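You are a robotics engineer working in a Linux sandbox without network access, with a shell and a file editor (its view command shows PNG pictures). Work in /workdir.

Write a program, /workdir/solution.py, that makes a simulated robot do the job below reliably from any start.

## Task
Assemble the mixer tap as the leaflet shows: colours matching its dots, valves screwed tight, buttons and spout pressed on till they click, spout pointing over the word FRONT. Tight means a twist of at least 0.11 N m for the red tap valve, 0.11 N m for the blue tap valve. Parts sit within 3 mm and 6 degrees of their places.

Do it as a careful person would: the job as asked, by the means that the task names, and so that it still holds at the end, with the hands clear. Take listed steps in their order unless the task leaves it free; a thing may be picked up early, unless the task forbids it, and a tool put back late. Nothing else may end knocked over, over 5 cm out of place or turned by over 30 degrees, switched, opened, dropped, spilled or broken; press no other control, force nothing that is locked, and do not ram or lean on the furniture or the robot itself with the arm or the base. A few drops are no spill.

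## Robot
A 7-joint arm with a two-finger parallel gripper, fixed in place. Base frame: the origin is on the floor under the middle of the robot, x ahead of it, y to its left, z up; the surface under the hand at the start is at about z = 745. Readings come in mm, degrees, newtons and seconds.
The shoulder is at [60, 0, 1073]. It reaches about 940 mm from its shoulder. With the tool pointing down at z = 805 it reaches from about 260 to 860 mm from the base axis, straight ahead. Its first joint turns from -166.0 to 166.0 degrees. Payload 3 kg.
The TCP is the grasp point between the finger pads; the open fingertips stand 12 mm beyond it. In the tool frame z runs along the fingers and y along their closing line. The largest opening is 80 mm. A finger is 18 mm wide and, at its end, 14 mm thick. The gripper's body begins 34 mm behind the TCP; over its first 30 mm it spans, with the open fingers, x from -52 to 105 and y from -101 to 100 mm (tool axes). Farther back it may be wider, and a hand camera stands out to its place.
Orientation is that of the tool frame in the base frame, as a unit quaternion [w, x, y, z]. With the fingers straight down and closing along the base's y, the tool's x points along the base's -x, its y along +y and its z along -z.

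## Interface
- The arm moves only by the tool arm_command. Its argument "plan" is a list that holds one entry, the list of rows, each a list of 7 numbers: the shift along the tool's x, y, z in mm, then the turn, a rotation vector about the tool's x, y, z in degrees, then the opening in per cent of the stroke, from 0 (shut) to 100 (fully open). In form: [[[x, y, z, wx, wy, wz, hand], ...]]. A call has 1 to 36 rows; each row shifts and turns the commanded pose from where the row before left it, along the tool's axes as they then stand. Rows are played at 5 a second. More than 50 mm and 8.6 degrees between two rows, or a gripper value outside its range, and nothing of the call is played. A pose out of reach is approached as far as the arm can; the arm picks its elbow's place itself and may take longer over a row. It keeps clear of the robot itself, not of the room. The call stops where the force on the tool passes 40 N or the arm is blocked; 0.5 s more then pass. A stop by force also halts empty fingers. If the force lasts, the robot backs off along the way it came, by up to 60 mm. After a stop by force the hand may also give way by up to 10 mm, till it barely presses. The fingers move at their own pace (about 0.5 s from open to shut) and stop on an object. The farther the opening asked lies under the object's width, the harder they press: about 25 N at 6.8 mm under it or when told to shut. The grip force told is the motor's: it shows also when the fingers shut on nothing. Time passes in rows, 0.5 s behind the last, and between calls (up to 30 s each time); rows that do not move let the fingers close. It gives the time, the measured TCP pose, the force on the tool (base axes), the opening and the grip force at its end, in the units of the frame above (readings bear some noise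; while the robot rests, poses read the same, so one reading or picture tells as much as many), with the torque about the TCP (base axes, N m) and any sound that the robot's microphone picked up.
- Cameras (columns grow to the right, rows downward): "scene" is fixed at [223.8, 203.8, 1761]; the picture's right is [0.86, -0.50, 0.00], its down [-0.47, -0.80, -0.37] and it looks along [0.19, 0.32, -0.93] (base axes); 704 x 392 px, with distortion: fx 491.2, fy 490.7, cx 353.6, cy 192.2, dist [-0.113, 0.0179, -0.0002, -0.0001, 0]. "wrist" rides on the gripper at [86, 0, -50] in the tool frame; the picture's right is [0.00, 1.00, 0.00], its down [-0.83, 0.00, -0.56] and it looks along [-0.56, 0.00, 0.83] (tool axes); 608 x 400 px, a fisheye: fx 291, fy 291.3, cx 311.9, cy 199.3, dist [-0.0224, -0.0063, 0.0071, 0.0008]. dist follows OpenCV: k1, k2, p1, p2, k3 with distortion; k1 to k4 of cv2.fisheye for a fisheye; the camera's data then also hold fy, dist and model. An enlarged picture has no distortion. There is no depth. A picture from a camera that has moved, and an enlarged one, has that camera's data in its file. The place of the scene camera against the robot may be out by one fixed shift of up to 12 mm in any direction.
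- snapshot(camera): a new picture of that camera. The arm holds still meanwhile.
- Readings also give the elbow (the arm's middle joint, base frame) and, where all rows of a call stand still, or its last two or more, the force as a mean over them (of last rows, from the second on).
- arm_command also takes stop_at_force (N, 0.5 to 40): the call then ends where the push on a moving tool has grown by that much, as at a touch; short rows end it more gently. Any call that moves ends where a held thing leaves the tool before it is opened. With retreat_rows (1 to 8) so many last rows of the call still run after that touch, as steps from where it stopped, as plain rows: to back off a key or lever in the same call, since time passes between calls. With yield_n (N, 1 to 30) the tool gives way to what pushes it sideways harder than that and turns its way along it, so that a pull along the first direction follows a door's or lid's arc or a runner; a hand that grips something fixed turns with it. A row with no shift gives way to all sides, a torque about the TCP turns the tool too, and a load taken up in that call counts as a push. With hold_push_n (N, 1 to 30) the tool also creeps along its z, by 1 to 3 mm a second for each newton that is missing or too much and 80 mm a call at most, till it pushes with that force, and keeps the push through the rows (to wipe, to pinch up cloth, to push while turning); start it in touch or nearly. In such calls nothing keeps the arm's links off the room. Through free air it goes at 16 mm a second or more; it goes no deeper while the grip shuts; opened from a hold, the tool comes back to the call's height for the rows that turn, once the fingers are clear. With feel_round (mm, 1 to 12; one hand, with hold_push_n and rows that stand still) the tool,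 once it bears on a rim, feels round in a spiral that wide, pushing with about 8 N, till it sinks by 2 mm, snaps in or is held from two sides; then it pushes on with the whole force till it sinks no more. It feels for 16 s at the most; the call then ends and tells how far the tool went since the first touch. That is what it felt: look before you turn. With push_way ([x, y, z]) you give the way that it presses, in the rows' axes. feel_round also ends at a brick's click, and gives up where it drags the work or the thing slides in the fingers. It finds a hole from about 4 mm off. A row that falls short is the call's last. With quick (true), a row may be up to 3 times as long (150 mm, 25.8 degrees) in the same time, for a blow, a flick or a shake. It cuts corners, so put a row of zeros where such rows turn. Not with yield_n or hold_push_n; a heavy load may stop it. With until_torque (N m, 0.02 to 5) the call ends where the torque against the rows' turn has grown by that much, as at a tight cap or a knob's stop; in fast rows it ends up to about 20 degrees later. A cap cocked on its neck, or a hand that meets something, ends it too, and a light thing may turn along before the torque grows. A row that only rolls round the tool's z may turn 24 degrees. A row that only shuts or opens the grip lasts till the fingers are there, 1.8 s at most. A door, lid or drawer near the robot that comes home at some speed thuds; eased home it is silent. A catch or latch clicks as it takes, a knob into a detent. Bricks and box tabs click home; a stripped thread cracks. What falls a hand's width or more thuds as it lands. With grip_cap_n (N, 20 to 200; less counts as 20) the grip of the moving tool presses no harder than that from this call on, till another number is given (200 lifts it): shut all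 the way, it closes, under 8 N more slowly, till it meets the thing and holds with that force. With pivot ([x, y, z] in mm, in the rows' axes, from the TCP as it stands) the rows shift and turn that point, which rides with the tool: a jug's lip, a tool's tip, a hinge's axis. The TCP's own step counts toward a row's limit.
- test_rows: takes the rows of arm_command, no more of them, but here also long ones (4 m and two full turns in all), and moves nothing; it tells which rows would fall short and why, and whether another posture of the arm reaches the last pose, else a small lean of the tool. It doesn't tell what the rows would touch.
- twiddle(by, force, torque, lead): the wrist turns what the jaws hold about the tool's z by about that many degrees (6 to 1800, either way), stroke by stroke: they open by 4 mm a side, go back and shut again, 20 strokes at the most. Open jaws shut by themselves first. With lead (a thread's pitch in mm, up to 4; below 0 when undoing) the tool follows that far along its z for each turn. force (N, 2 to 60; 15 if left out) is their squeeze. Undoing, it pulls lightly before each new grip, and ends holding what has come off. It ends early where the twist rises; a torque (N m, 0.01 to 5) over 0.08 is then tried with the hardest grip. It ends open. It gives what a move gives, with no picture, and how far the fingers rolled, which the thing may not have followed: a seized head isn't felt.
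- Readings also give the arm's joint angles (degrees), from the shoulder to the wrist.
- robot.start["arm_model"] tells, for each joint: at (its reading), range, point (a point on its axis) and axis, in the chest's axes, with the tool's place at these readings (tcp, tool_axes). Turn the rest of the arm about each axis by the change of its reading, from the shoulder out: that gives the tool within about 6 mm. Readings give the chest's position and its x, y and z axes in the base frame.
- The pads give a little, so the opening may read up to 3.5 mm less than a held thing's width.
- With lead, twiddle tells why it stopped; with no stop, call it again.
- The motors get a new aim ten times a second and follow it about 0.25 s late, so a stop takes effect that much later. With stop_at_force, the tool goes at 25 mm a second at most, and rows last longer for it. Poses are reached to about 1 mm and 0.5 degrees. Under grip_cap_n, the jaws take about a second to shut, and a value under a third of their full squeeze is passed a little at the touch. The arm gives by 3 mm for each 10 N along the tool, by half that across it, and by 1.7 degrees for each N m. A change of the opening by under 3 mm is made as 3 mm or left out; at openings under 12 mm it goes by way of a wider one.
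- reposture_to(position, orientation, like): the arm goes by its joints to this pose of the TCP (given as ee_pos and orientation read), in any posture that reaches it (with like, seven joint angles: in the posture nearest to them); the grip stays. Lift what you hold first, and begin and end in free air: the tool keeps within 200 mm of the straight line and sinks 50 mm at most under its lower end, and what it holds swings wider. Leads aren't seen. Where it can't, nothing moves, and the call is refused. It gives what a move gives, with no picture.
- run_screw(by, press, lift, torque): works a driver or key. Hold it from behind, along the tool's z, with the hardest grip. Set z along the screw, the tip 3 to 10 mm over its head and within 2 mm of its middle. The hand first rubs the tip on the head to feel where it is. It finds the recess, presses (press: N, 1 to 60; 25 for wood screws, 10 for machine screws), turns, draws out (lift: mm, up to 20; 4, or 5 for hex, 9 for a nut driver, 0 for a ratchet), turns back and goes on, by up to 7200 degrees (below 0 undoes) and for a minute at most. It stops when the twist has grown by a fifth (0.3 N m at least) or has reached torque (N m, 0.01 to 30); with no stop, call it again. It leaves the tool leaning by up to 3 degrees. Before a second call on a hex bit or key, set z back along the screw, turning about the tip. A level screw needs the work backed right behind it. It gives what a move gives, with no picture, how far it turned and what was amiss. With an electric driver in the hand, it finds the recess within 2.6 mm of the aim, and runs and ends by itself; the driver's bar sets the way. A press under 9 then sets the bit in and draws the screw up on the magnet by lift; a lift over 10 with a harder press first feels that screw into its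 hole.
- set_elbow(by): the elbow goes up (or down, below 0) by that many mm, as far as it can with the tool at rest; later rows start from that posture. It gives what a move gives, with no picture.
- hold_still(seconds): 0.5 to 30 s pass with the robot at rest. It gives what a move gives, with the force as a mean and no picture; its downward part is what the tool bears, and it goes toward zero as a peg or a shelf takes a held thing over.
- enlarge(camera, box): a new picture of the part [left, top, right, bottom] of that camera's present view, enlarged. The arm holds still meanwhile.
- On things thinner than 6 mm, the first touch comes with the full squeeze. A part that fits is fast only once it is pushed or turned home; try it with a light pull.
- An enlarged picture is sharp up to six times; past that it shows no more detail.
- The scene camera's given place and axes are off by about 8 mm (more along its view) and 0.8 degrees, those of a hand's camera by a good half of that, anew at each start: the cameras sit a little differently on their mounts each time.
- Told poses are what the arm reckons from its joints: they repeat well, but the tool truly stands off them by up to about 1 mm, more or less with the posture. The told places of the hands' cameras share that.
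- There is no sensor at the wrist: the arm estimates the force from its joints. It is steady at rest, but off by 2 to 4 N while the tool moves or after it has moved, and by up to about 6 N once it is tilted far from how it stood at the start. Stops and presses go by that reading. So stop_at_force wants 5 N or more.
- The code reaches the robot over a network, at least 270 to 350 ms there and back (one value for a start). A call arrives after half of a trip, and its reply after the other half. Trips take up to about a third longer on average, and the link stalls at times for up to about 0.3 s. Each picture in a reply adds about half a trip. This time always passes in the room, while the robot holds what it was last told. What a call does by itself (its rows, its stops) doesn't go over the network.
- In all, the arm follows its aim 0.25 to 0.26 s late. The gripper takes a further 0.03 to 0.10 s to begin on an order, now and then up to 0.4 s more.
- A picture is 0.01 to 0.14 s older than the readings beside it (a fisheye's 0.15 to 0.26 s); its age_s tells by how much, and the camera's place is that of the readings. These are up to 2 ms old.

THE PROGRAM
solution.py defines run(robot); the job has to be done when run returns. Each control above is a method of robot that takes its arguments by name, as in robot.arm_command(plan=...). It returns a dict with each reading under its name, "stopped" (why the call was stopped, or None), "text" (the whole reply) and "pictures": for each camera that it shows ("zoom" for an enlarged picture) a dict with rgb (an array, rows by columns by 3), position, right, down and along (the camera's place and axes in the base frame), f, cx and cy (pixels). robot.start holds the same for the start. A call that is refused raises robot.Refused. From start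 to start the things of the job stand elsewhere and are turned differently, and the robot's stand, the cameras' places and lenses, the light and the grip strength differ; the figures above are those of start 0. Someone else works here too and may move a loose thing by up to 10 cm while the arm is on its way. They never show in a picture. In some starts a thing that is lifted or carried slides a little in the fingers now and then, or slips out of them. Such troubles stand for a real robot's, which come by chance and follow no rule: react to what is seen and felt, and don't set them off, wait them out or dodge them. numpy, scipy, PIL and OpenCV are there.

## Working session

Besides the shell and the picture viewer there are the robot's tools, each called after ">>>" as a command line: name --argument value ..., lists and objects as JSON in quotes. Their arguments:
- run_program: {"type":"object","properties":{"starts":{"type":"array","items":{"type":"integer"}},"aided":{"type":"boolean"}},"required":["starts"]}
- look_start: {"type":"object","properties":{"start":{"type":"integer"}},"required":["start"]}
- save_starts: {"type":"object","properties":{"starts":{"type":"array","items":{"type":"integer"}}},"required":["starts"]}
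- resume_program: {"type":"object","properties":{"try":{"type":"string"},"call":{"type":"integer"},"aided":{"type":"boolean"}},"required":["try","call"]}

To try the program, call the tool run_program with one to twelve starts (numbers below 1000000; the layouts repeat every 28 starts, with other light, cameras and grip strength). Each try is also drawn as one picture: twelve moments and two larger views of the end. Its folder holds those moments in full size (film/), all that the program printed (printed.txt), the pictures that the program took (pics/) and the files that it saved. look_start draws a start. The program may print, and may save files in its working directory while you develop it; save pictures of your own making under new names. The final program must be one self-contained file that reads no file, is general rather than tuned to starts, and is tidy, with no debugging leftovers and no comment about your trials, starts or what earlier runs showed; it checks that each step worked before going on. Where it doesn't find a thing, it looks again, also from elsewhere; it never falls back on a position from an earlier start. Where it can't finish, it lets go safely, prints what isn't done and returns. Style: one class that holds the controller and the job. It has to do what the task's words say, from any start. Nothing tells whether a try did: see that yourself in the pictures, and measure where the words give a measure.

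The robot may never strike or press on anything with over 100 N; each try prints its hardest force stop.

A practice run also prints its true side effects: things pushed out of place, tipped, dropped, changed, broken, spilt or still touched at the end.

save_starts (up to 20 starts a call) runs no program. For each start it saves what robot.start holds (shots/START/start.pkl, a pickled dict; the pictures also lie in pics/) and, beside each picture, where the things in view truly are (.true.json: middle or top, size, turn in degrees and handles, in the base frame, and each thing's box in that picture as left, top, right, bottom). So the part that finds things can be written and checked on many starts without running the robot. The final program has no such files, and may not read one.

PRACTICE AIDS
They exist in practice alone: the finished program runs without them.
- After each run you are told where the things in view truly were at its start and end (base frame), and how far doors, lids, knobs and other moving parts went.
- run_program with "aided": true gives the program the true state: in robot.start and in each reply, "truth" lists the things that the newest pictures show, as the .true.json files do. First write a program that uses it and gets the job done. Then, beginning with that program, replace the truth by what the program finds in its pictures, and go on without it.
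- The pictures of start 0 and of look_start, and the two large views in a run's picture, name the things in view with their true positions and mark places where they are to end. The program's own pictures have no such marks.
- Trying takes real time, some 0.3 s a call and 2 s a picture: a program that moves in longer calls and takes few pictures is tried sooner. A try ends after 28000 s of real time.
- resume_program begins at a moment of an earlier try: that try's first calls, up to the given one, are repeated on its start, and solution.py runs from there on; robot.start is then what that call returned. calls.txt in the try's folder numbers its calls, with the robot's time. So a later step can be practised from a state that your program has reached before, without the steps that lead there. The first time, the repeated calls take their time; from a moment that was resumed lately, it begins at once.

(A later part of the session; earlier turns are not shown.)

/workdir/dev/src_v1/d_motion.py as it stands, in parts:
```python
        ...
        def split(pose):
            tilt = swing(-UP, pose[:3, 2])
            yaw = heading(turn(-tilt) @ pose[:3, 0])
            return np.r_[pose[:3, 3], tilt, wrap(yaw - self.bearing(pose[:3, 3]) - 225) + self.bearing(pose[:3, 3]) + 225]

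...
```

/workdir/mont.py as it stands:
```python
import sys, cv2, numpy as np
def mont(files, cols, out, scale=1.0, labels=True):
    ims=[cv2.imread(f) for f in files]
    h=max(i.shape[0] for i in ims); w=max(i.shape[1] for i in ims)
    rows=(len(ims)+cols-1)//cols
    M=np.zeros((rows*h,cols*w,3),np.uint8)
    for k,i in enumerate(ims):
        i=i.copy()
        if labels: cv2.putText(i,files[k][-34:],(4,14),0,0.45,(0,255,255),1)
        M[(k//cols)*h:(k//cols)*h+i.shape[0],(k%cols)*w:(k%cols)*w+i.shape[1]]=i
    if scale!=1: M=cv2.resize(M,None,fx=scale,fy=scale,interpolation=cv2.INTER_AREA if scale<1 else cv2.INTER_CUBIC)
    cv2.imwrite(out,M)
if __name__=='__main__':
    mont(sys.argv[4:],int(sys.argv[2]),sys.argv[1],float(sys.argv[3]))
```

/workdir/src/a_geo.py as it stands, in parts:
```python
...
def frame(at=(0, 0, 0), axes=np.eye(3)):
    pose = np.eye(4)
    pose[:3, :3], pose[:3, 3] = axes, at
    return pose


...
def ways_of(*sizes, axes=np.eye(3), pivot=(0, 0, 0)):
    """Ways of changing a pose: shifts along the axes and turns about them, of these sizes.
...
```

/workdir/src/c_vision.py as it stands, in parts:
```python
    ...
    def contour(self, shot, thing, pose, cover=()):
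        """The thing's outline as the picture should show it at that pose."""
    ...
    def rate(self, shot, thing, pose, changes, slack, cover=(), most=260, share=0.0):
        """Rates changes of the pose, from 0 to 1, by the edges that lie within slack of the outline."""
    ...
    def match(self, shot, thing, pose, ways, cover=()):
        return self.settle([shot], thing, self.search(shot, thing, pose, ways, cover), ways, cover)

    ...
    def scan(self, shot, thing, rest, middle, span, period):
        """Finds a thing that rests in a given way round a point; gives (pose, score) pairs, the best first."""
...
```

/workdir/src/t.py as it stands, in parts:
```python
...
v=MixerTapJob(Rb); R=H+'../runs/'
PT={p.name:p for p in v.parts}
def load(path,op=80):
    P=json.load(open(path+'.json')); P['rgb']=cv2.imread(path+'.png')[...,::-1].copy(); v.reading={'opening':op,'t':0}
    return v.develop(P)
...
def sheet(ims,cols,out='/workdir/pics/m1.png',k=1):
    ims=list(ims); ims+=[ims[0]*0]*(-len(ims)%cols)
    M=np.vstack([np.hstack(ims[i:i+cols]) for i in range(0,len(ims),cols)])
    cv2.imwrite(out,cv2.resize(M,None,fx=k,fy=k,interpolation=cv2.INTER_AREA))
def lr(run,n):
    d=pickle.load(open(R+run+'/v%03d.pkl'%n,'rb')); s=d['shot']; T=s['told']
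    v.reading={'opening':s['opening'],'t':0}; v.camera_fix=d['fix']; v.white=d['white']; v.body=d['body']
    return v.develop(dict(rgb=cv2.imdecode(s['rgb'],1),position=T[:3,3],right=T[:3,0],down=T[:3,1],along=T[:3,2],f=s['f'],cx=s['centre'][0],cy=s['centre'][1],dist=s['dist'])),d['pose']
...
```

View /workdir/pics/m1.png

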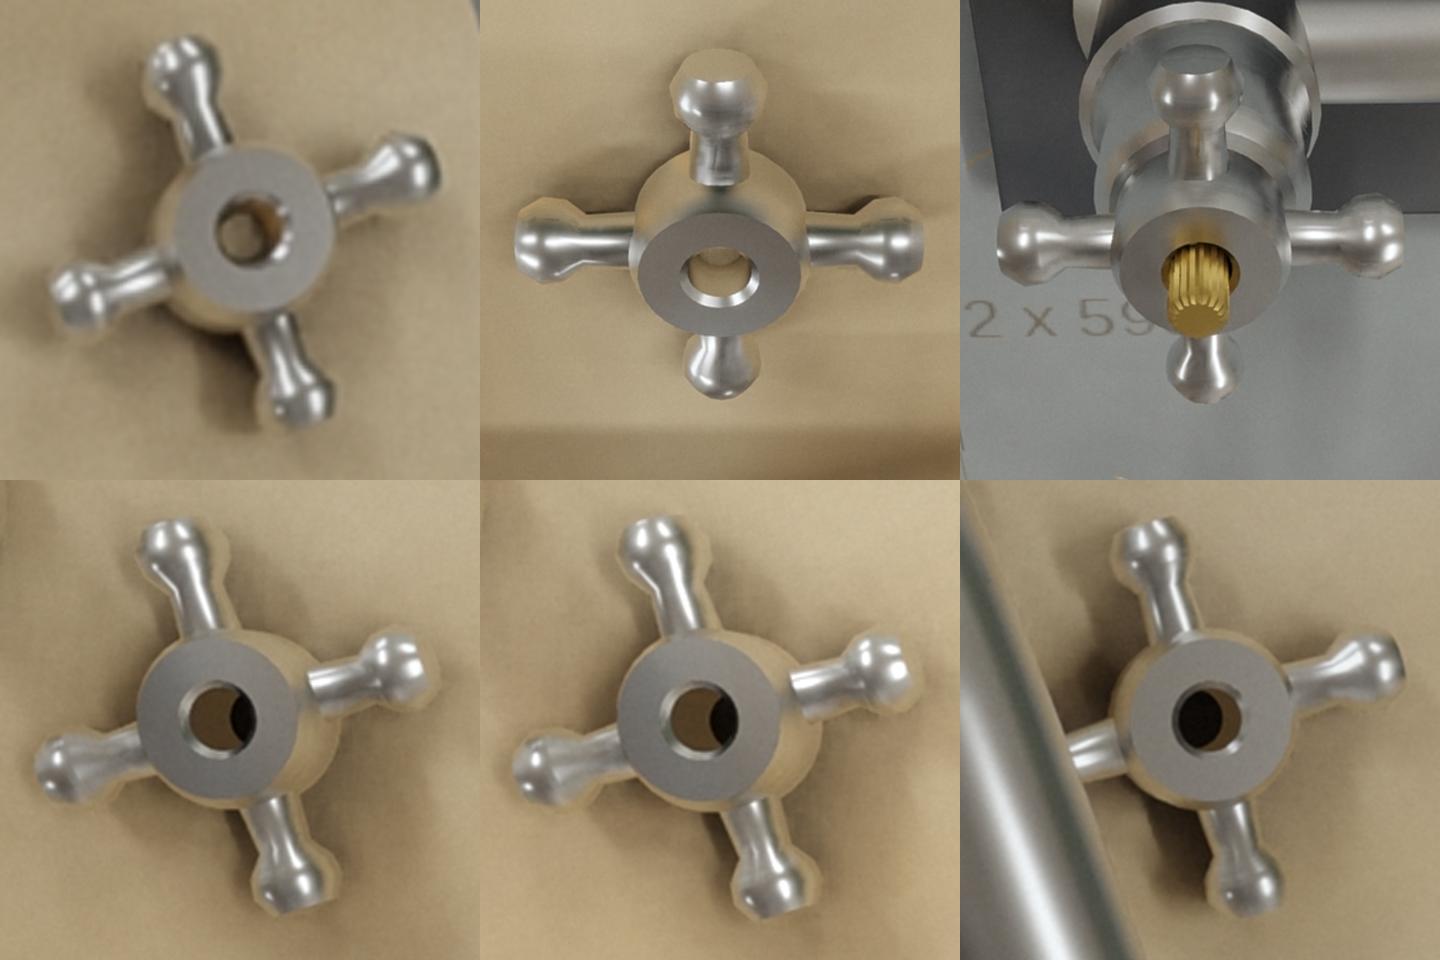

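```bash
cd /workdir; python3 mont.py pics/m1.png 3 0.8 runs/023_start5/v{136,145,164,167,099}.jpg runs/023_start15/v125.jpg
```

```text
(no output)
```

View /workdir/pics/m1.png

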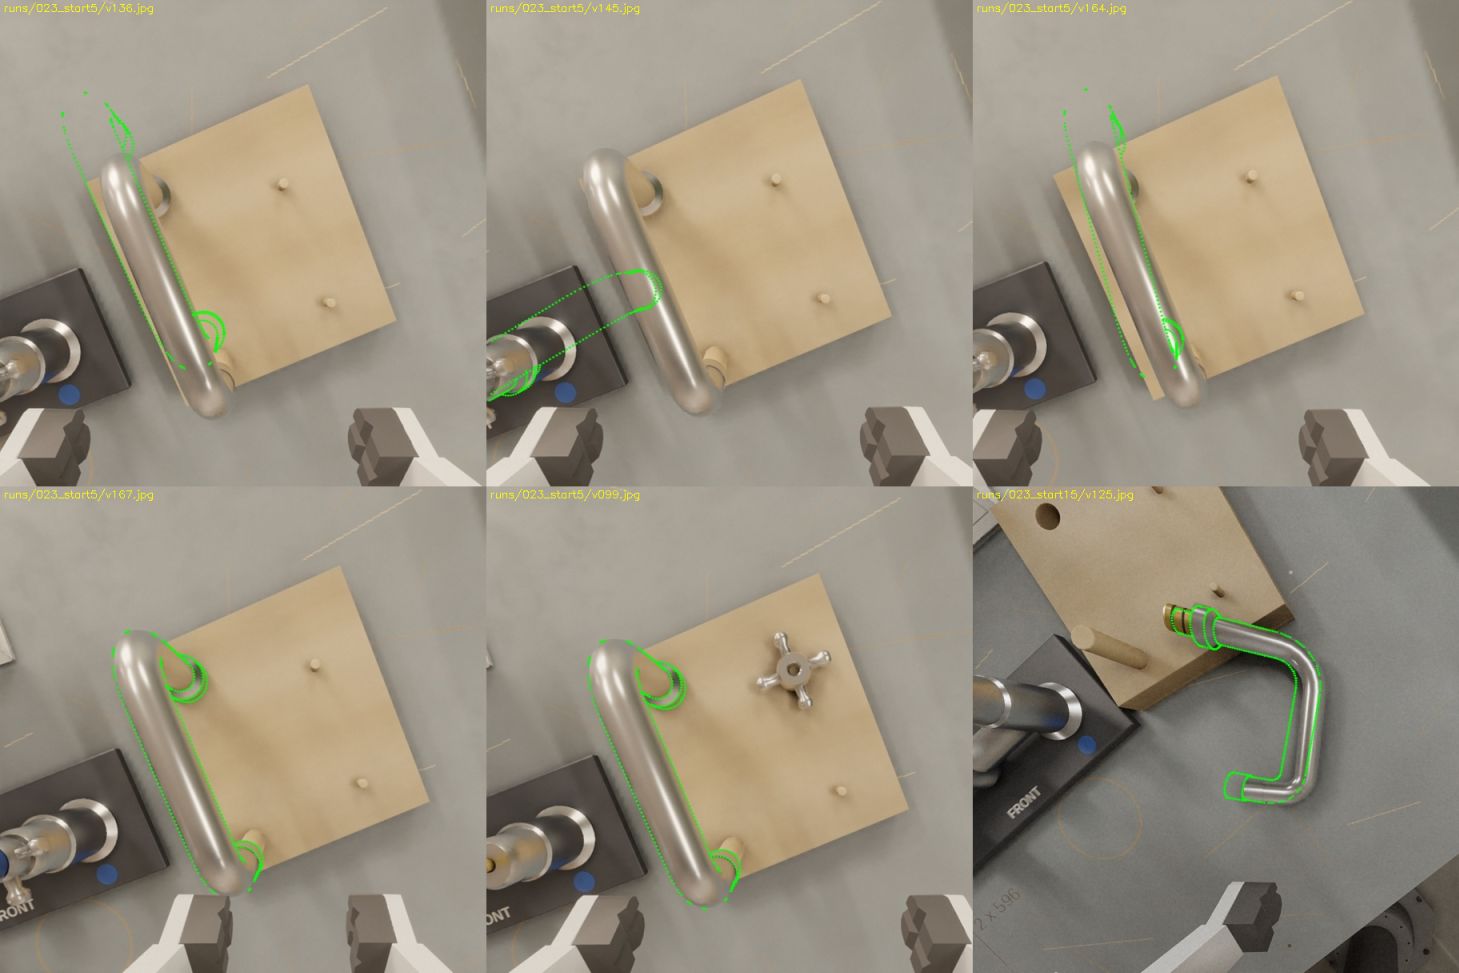

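```bash
cd /workdir/src; cat > /tmp/a.py <<'E'
exec(open('/workdir/src/t.py').read())
_,true=lr('023_start5',167)
th=PT['spout'].model
ims=[]
for n in (136,145,164,167,99):
    s,p=lr('023_start5',n)
    pose,sc=v.match(s,th,true,ways_of(3,3,0,0,0,1))
    print(n,pose[:3,3],sc,[v.rate(s,th,pose,np.zeros((1,6)),sl,most=70,share=.4) for sl in (2.5,1.2,.6)], v.rate(s,th,p,np.zeros((1,6)),2.5,most=70,share=.4), v.contour(s,th,pose).share)
    t=time.time(); f=v.scan(s,th,frame(np.r_[-th.middle[:2],0]),np.array([724,292,772.46]),105,360); print([(q[:2,3],round(x,2)) for q,x in f],time.time()-t)
    ims.append(cv2.cvtColor(s.edges.max(0),cv2.COLOR_GRAY2BGR))
sheet(ims,3,k=.8)
E
python3 /tmp/a.py; nproc
```

```text
136 [746.25 373.94 772.46] 0.531870286576169 [array([0.69]), array([0.64]), array([0.59])] [0.37] 1.0
[(array([669.3 , 297.89]), np.float64(0.24)), (array([590.36, 429.49]), np.float64(0.19)), (array([653.78, 350.3 ]), np.float64(0.13)), (array([574.6 , 438.93]), np.float64(0.12)), (array([572.17, 439.02]), np.float64(0.11)), (array([674.28, 340.38]), np.float64(0.09))] 7.500215291976929
145 [746.44 373.45 772.46] 0.4375716440422323 [array([0.64]), array([0.53]), array([0.44])] [0.32] 1.0
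[(array([576.8 , 420.33]), np.float64(0.23)), (array([587.75, 433.2 ]), np.float64(0.15)), (array([647.97, 352.2 ]), np.float64(0.1)), (array([577.57, 445.17]), np.float64(0.09)), (array([562.15, 443.23]), np.float64(0.08)), (array([579.89, 452.32]), np.float64(0.07))] 7.616908311843872
164 [746.65 373.75 772.46] 0.5092979127134725 [array([0.68]), array([0.66]), array([0.61])] [0.51] 1.0
[(array([609.58, 391.9 ]), np.float64(0.26)), (array([583.45, 415.04]), np.float64(0.2)), (array([659.9 , 343.89]), np.float64(0.1)), (array([569.03, 444.32]), np.float64(0.07)), (array([569.18, 444.47]), np.float64(0.07)), (array([590.37, 443.06]), np.float64(0.07))] 7.873444318771362
167 [746.21 373.85 772.46] 0.5047812971342382 [array([0.63]), array([0.58]), array([0.48])] [0.63] 0.9904153354632588
[(array([746.21, 373.86]), np.float64(0.5)), (array([576.61, 422.53]), np.float64(0.24)), (array([585.48, 436.86]), np.float64(0.22)), (array([545.71, 252.71]), np.float64(0.13)), (array([586.62, 274.68]), np.float64(0.12)), (array([573.97, 452.7 ]), np.float64(0.12))] 8.019254207611084
99 [746.32 373.87 772.46] 0.5165460030165913 [array([0.63]), array([0.6]), array([0.52])] [0.63] 1.0
[(array([746.32, 373.87]), np.float64(0.52)), (array([614.7 , 407.16]), np.float64(0.21)), (array([576.85, 422.18]), np.float64(0.21)), (array([587.35, 433.93]), np.float64(0.19)), (array([797.59, 286.99]), np.float64(0.18)), (array([792.44, 287.47]), np.float64(0.14))] 8.206321239471436
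2
```

View /workdir/pics/m1.png

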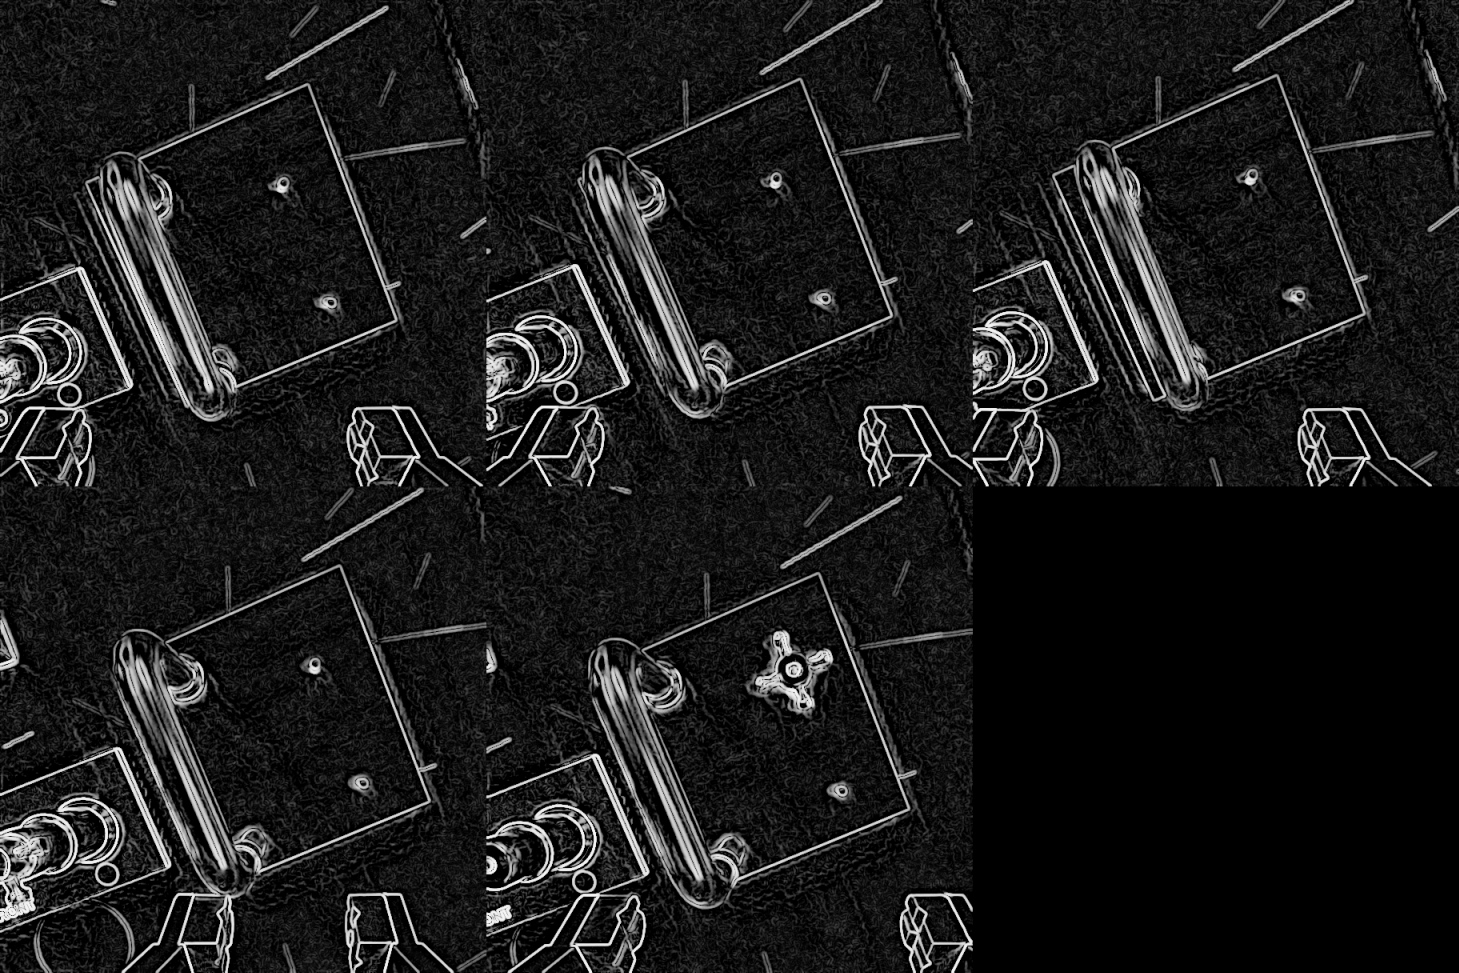

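```bash
cd /workdir; cat src/z_exp.py; head -c 2500 runs/022_start4/printed.txt; ls runs/022_start4 | head; head -c 2500 runs/020_start12/printed.txt; head -c 1500 runs/020_start12/log.txt
```

```text
def run(robot):
    print(robot.start["joint angles"], robot.start["elbow"], robot.start["ee_pos"], robot.start["orientation"])
    robot.start = {**robot.start, **robot.snapshot(camera="wrist")}
    j = MixerTapJob(robot)
    print("yaw-az", wrap(heading(j.tool[:3, 0]) - j.bearing(j.tool[:3, 3])))
    for k in range(3):
        try:
            j.look_down(np.array([565., 374, 807]), 60, 30)
        except Trouble as t:
            print(t, j.reading["text"][:400])
        print(j.reading["joint angles"], j.reading["elbow"], j.reading["ee_pos"], wrap(heading(j.tool[:3, 0]) - j.bearing(j.tool[:3, 3])))
    goal = frame([480, 420, 1000], pointing(225))
    q = np.roll(Rotation.from_matrix(goal[:3, :3]).as_quat(), 1)
    r = robot.reposture_to(position=goal[:3, 3].tolist(), orientation=q.tolist(), like=[45, 0, 0, 125, 0, 55, 0])
    print(r["text"][:600])
[74.8, 32.2, -41.8, 109.7, 28.8, 48.8, 119.0] [171.0, 198.2, 1307.8] [561.5, 369.0, 902.3] [-0.004, 0.773, 0.635, 0.001]
yaw-az 42.458190668568676
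the arm was stopped on its way: out of reach t: 1032.6
ee_pos: [525.2, 368.6, 964.3]
orientation: [-0.033, 0.887, 0.434, 0.155]
force: [0.6, -0.4, 2.2]
torque: [-0.01, 0.02, -0.02]
opening: 80.1
grip_force: 0.1
joint angles: [116.4, 74.1, -92.8, 123.2, 88.5, 70.9, 118.5]
elbow: [-1.0, 307.9, 1162.8]
out of reach, approached as far as the arm can: row 10 (row 10: joint 7 at its end (1 is at the shoulder); short by 9.0 mm and 5.0 degrees)
join
[116.4, 74.1, -92.8, 123.2, 88.5, 70.9, 118.5] [-1.0, 307.9, 1162.8] [525.2, 368.6, 964.3] 14.463906372149836
the arm was stopped on its way: out of reach t: 1034.0
ee_pos: [523.0, 370.9, 964.8]
orientation: [-0.032, 0.886, 0.434, 0.158]
force: [2.7, 0.3, 1.8]
torque: [-0.13, 0.23, -0.02]
opening: 80.1
grip_force: 0.0
joint angles: [117.1, 72.7, -92.3, 123.5, 87.8, 69.2, 118.8]
elbow: [-2.9, 305.1, 1170.0]
out of reach, approached as far as the arm can: row 2 (row 2: joint 7 at its end (1 is at the shoulder); short by 4.0 mm and 3.0 degrees)
joints 
[117.1, 72.7, -92.3, 123.5, 87.8, 69.2, 118.8] [-2.9, 305.1, 1170.0] [523.0, 370.9, 964.8] 14.263947308223806
the arm was stopped on its way: out of reach t: 1035.2
ee_pos: [521.1, 372.0, 966.2]
orientation: [-0.037, 0.886, 0.433, 0.159]
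force: [1.9, -0.9, 2.3]
torque: [0.09, 0.3, 0.14]
opening: 80.1
grip_force: 0.1
joint angles: [117.4, 72.4, -92.4, 123.7, 88.0, 69.2, 118.9]
elbow: [-5.0, 303.8, 1172.0]
out of reach, approached as far as the arm can: row 2 (row 2: joint 7 at its end (1 is at the shoulder); short by 4.0 mm and 3.0 degrees)
joints al
[117.4, 72.4, -92.4, 123.7, 88.0, 69.2, 118.9] [-5.0, 303.8, 1172.0] [521.1, 372.0, 966.2] 13.898239605673922
t: 1039.4
ee_pos: [480.3, 419.7, 1000.0]
orientation: [0.001, -0.385, 0.923, 0.001]
force: [0.3, -0.2, 1.5]
torque: [0.02, 0.05, -0.04]
opening: 80.1
grip_force: 0.1
joint angles: [44.3, 11.9, 0.7, 114.0, -0.1, 53.8, -0.3]
elbow: [164.1, 103.0, 1365.0]
chest position: [-0.0, 0.1, 1073.0]
chest axes: [[1.0, 0.0, 0.0], [0.0, 1.0, 0.0], [0.0, 0.0, 1.0]]
calls.txt
film
film.png
pics
printed.txt
solution.py
{'at': [57.04, -2.81, 0.21, 124.59, -0.06, 58.23, 57.47], 'range': [[-164.0, 164.0], [-99.0, 99.0], [-164.0, 164.0], [6.0, 174.0], [-164.0, 164.0], [-33.0, 179.0], [-209.0, 119.0]], 'point': [[60.0, 0.0, 0.0], [60.0, 0.0, 0.0], [51.6, -13.0, 315.6], [96.1, 56.3, 319.7], [296.3, 367.4, 187.6], [296.3, 367.4, 187.6], [343.9, 441.3, 80.6]], 'axis': [[0.0, 0.0, 1.0], [-0.839, 0.5441, 0.0], [-0.0267, -0.0412, 0.9988], [-0.841, 0.541, -0.0002], [0.46, 0.7149, -0.5266], [-0.8413, 0.5406, -0.001], [0.0008, -0.0006, -1.0]], 'slides': [False, False, False, False, False, False, False], 'tcp': [344.0, 441.3, -19.4], 'tool_axes': [[-1.0, 0.0034, -0.0008], [0.0034, 1.0, -0.0006], [0.0008, -0.0006, -1.0]]}
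table 450 0 {'stopped': None, 'text': 'would fall short: row 8 (row 8: joint 5 at its end (1 is at the shoulder); short by 44.0 mm and 0.0 degrees; no clear posture reaches the last pose from here; it does with the tool turned by [7.0, 6.0, 11.0] degrees about the base axes)', 'would fall short': 'row 8 (row 8: joint 5 at its end (1 is at the shoulder); short by 44.0 mm and 0.0 degrees; no clear posture reaches the last pose from here; it does with the tool turned by [7.0, 6.0, 11.0] degrees about the base axes)', 'truth': [{'name': 'tap shroud', 'centre': [357.0, 586.0, 784.0], 'size': [36.0, 36.0, 27.0], 'yaw': -44.0, 'tilt': 0, 'foot_top_z': [771.0, 798.0]}, {'name': 'cross handle', 'centre': [820.0, 99.0, 781.0], 'size': [58.0, 58.0, 16.0], 'yaw': -45.0, 'tilt': 0, 'foot_top_z': [773.
```

```bash
cd /workdir; python3 - <<'E'
import re
for l in open('runs/020_start12/printed.txt').read().splitlines()[1:]:
    l=re.sub(r", 'truth.*","",l); l=re.sub(r", 'would fall short'.*","",l)
    print(l[:200])
E
tail -25 runs/020_start12/solution.py; cat runs/023_start5/printed.txt
```

```text
def run(robot):
    j = MixerTapJob(robot)
    out = open("log.txt", "a")
    print([(q["range"], q["at"]) for q in robot.start["arm_model"]["joints"]] if "joints" in robot.start["arm_model"] else robot.start["arm_model"], file=out)
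    j.travel(frame(SHOULDER + turn(40 * UP) @ [560, 0, -100], pointing(40 - 90)))
    seen = set()
    for name, z, sign, rs in (("table", 761, 1, (450, 520, 600, 700)), ("socket", 832, -1, (570, 620, 700))):
        for r in rs:
            line = []
            for d in (0, -20, -40, -60, -90, -135, 180, 135, 90, 70, 20):
                lean = 50
                goal = frame([*(SHOULDER + turn(40 * UP) @ [r, 0, 0])[:2], z], pointing(40 + d + (180 if sign < 0 else 0), sign * lean))
                up = shifted(goal, np.r_[120 * UP, 0, 0, 0])
                chain = [j.tool] + j.path(j.tool, up)[::-3][::-1] + [goal]
                rows = [[*map(float, np.r_[s[:3, 3], turn_of(s)]), 100.0] for s in (inverse(a) @ b for a, b in zip(chain, chain[1:]))]
                rep = robot.test_rows(plan=[rows])
                key = "".join(c for c in rep["text"] if not c.isdigit())[:60]
                if key not in seen and len(seen) < 5:
                    seen.add(key); print(name, r, d, {k: v for k, v in rep.items()}, file=out)
                line.append("%d:%s" % (d, "X" if "short" in rep["text"] and "no row" not in rep["text"] else "ok"))
                print("#", name, r, d, rep["text"].replace("\n", " | ")[:300], file=out)
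            print(name, r, *line, file=out)
Trying again: the blue side's shroud slipped out of the fingers.
While looking for the blue side's shroud: the arm was stopped on its way: out of reach.
Trying again: the blue side's shroud is not where it was seen.
While looking for the blue side's shroud: the arm was stopped on its way: out of reach.
While looking for the spout: a place to look at is out of reach.
Trying again: the spout is not where it was seen.
The tap is assembled.
```

```bash
cd /workdir; grep -E "^(#|table|socket)" runs/020_start12/log.txt | grep -v "{" | cut -c1-190 | grep -E "^(table|socket)|table 520|socket 620"; cut -c1-300 runs/023_start5/log.txt | grep "^ *!!" | head
```

```text
table 450 0:X -20:ok -40:ok -60:ok -90:ok -135:ok 180:ok 135:ok 90:ok 70:ok 20:ok
# table 520 0 would fall short: row 8 (row 8: joint 5 at its end (1 is at the shoulder); short by 4.0 mm and 0.0 degrees; no clear posture reaches the last pose from here; it does with the t
# table 520 -20 every row is in reach
# table 520 -40 every row is in reach
# table 520 -60 every row is in reach
# table 520 -90 every row is in reach
# table 520 -135 every row is in reach
# table 520 180 every row is in reach
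# table 520 135 every row is in reach
# table 520 90 every row is in reach
# table 520 70 every row is in reach
# table 520 20 every row is in reach
table 520 0:X -20:ok -40:ok -60:ok -90:ok -135:ok 180:ok 135:ok 90:ok 70:ok 20:ok
table 600 0:ok -20:ok -40:ok -60:ok -90:ok -135:ok 180:ok 135:ok 90:ok 70:ok 20:ok
table 700 0:ok -20:ok -40:ok -60:ok -90:ok -135:X 180:X 135:X 90:ok 70:ok 20:ok
socket 570 0:ok -20:ok -40:ok -60:ok -90:ok -135:ok 180:ok 135:ok 90:ok 70:ok 20:ok
# socket 620 0 every row is in reach
# socket 620 -20 every row is in reach
# socket 620 -40 every row is in reach
# socket 620 -60 every row is in reach
# socket 620 -90 every row is in reach
# socket 620 -135 every row is in reach
# socket 620 180 would fall short: row 7, 8 (row 7: the arm is stretched; short by 3.0 mm and 3.0 degrees; no clear posture reaches the last pose from here; it does with the tool turned by [
# socket 620 135 every row is in reach
# socket 620 90 every row is in reach
# socket 620 70 every row is in reach
# socket 620 20 every row is in reach
socket 620 0:ok -20:ok -40:ok -60:ok -90:ok -135:ok 180:X 135:ok 90:ok 70:ok 20:ok
socket 700 0:ok -20:ok -40:ok -60:ok -90:ok -135:X 180:X 135:X 90:ok 70:ok 20:ok
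       !! 156.8 twiddle stopped: the twist at the wrist rose to the torque asked for [473.4, 537.4, 829.0] [0.5, -0.8, -1.4] 29.6
       !! 292.5 twiddle stopped: the twist at the wrist rose to the torque asked for [600.9, 409.8, 830.8] [-0.6, 1.1, -0.1] 30.3
       !! 391.9 arm_command stopped in row 6: the held thing left the tool; the commanded pose is now the measured one [215.8, 786.5, 822.4] [-0.3, -0.4, 0.7] 0.0
       !! 963.6 arm_command heard: snap [474.5, 537.4, 866.8] [-3.7, -2.8, 12.6] 20.1
       !! 1025.9 arm_command heard: snap [600.5, 409.2, 866.7] [-1.8, 2.2, 10.5] 19.7
       !! 1420.2 arm_command heard: snap [497.9, 434.1, 915.4] [-4.3, -3.2, 16.8] 21.1
```

```bash
cd /workdir; python3 - <<'E'
import json,glob,numpy as np
for f in sorted(glob.glob('shots/*/pics/*scene*.true.json'),key=lambda f:int(f.split('/')[1])):
    T=json.load(open(f))['things']
    for g in glob.glob(f.replace('scene','wrist')): T+=json.load(open(g))['things']
    b=[t for t in T if t['name']=='tap body']; l=[t for t in T if 'leaflet' in t['name']]
    if not b or not l: continue
    b=b[0]; a=np.radians(b['yaw']+90); Rm=np.array([[np.cos(a),np.sin(a)],[-np.sin(a),np.cos(a)]])
    print(f.split('/')[1],[(t['name'][-8:],(Rm@(np.array(t['centre'][:2])-b['centre'][:2])).round().tolist(),t['size'],t['yaw']-b['yaw'],t['foot_top_z']) for t in l[:1]], sorted({t['name'] for t in T}-{'tap body','tap shroud','cross handle','red tap valve','blue tap valve','red index button','blue index button','tap spout','valve holder','spout holder','mixer tap leaflet'}))
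E
```

```text
0 [(' leaflet', [280.0, 106.0], [420.0, 193.0, 265.0], 4.0, [745.0, 1010.0])] []
1 [(' leaflet', [251.0, 84.0], [420.0, 193.0, 265.0], -2.0, [745.0, 1010.0])] []
```

```bash
cd /workdir; python3 mont.py pics/m1.png 2 1.2 runs/023_start5/v{008,135}.jpg runs/023_start15/v112.jpg runs/023_start4/v089.jpg
```

```text
(no output)
```

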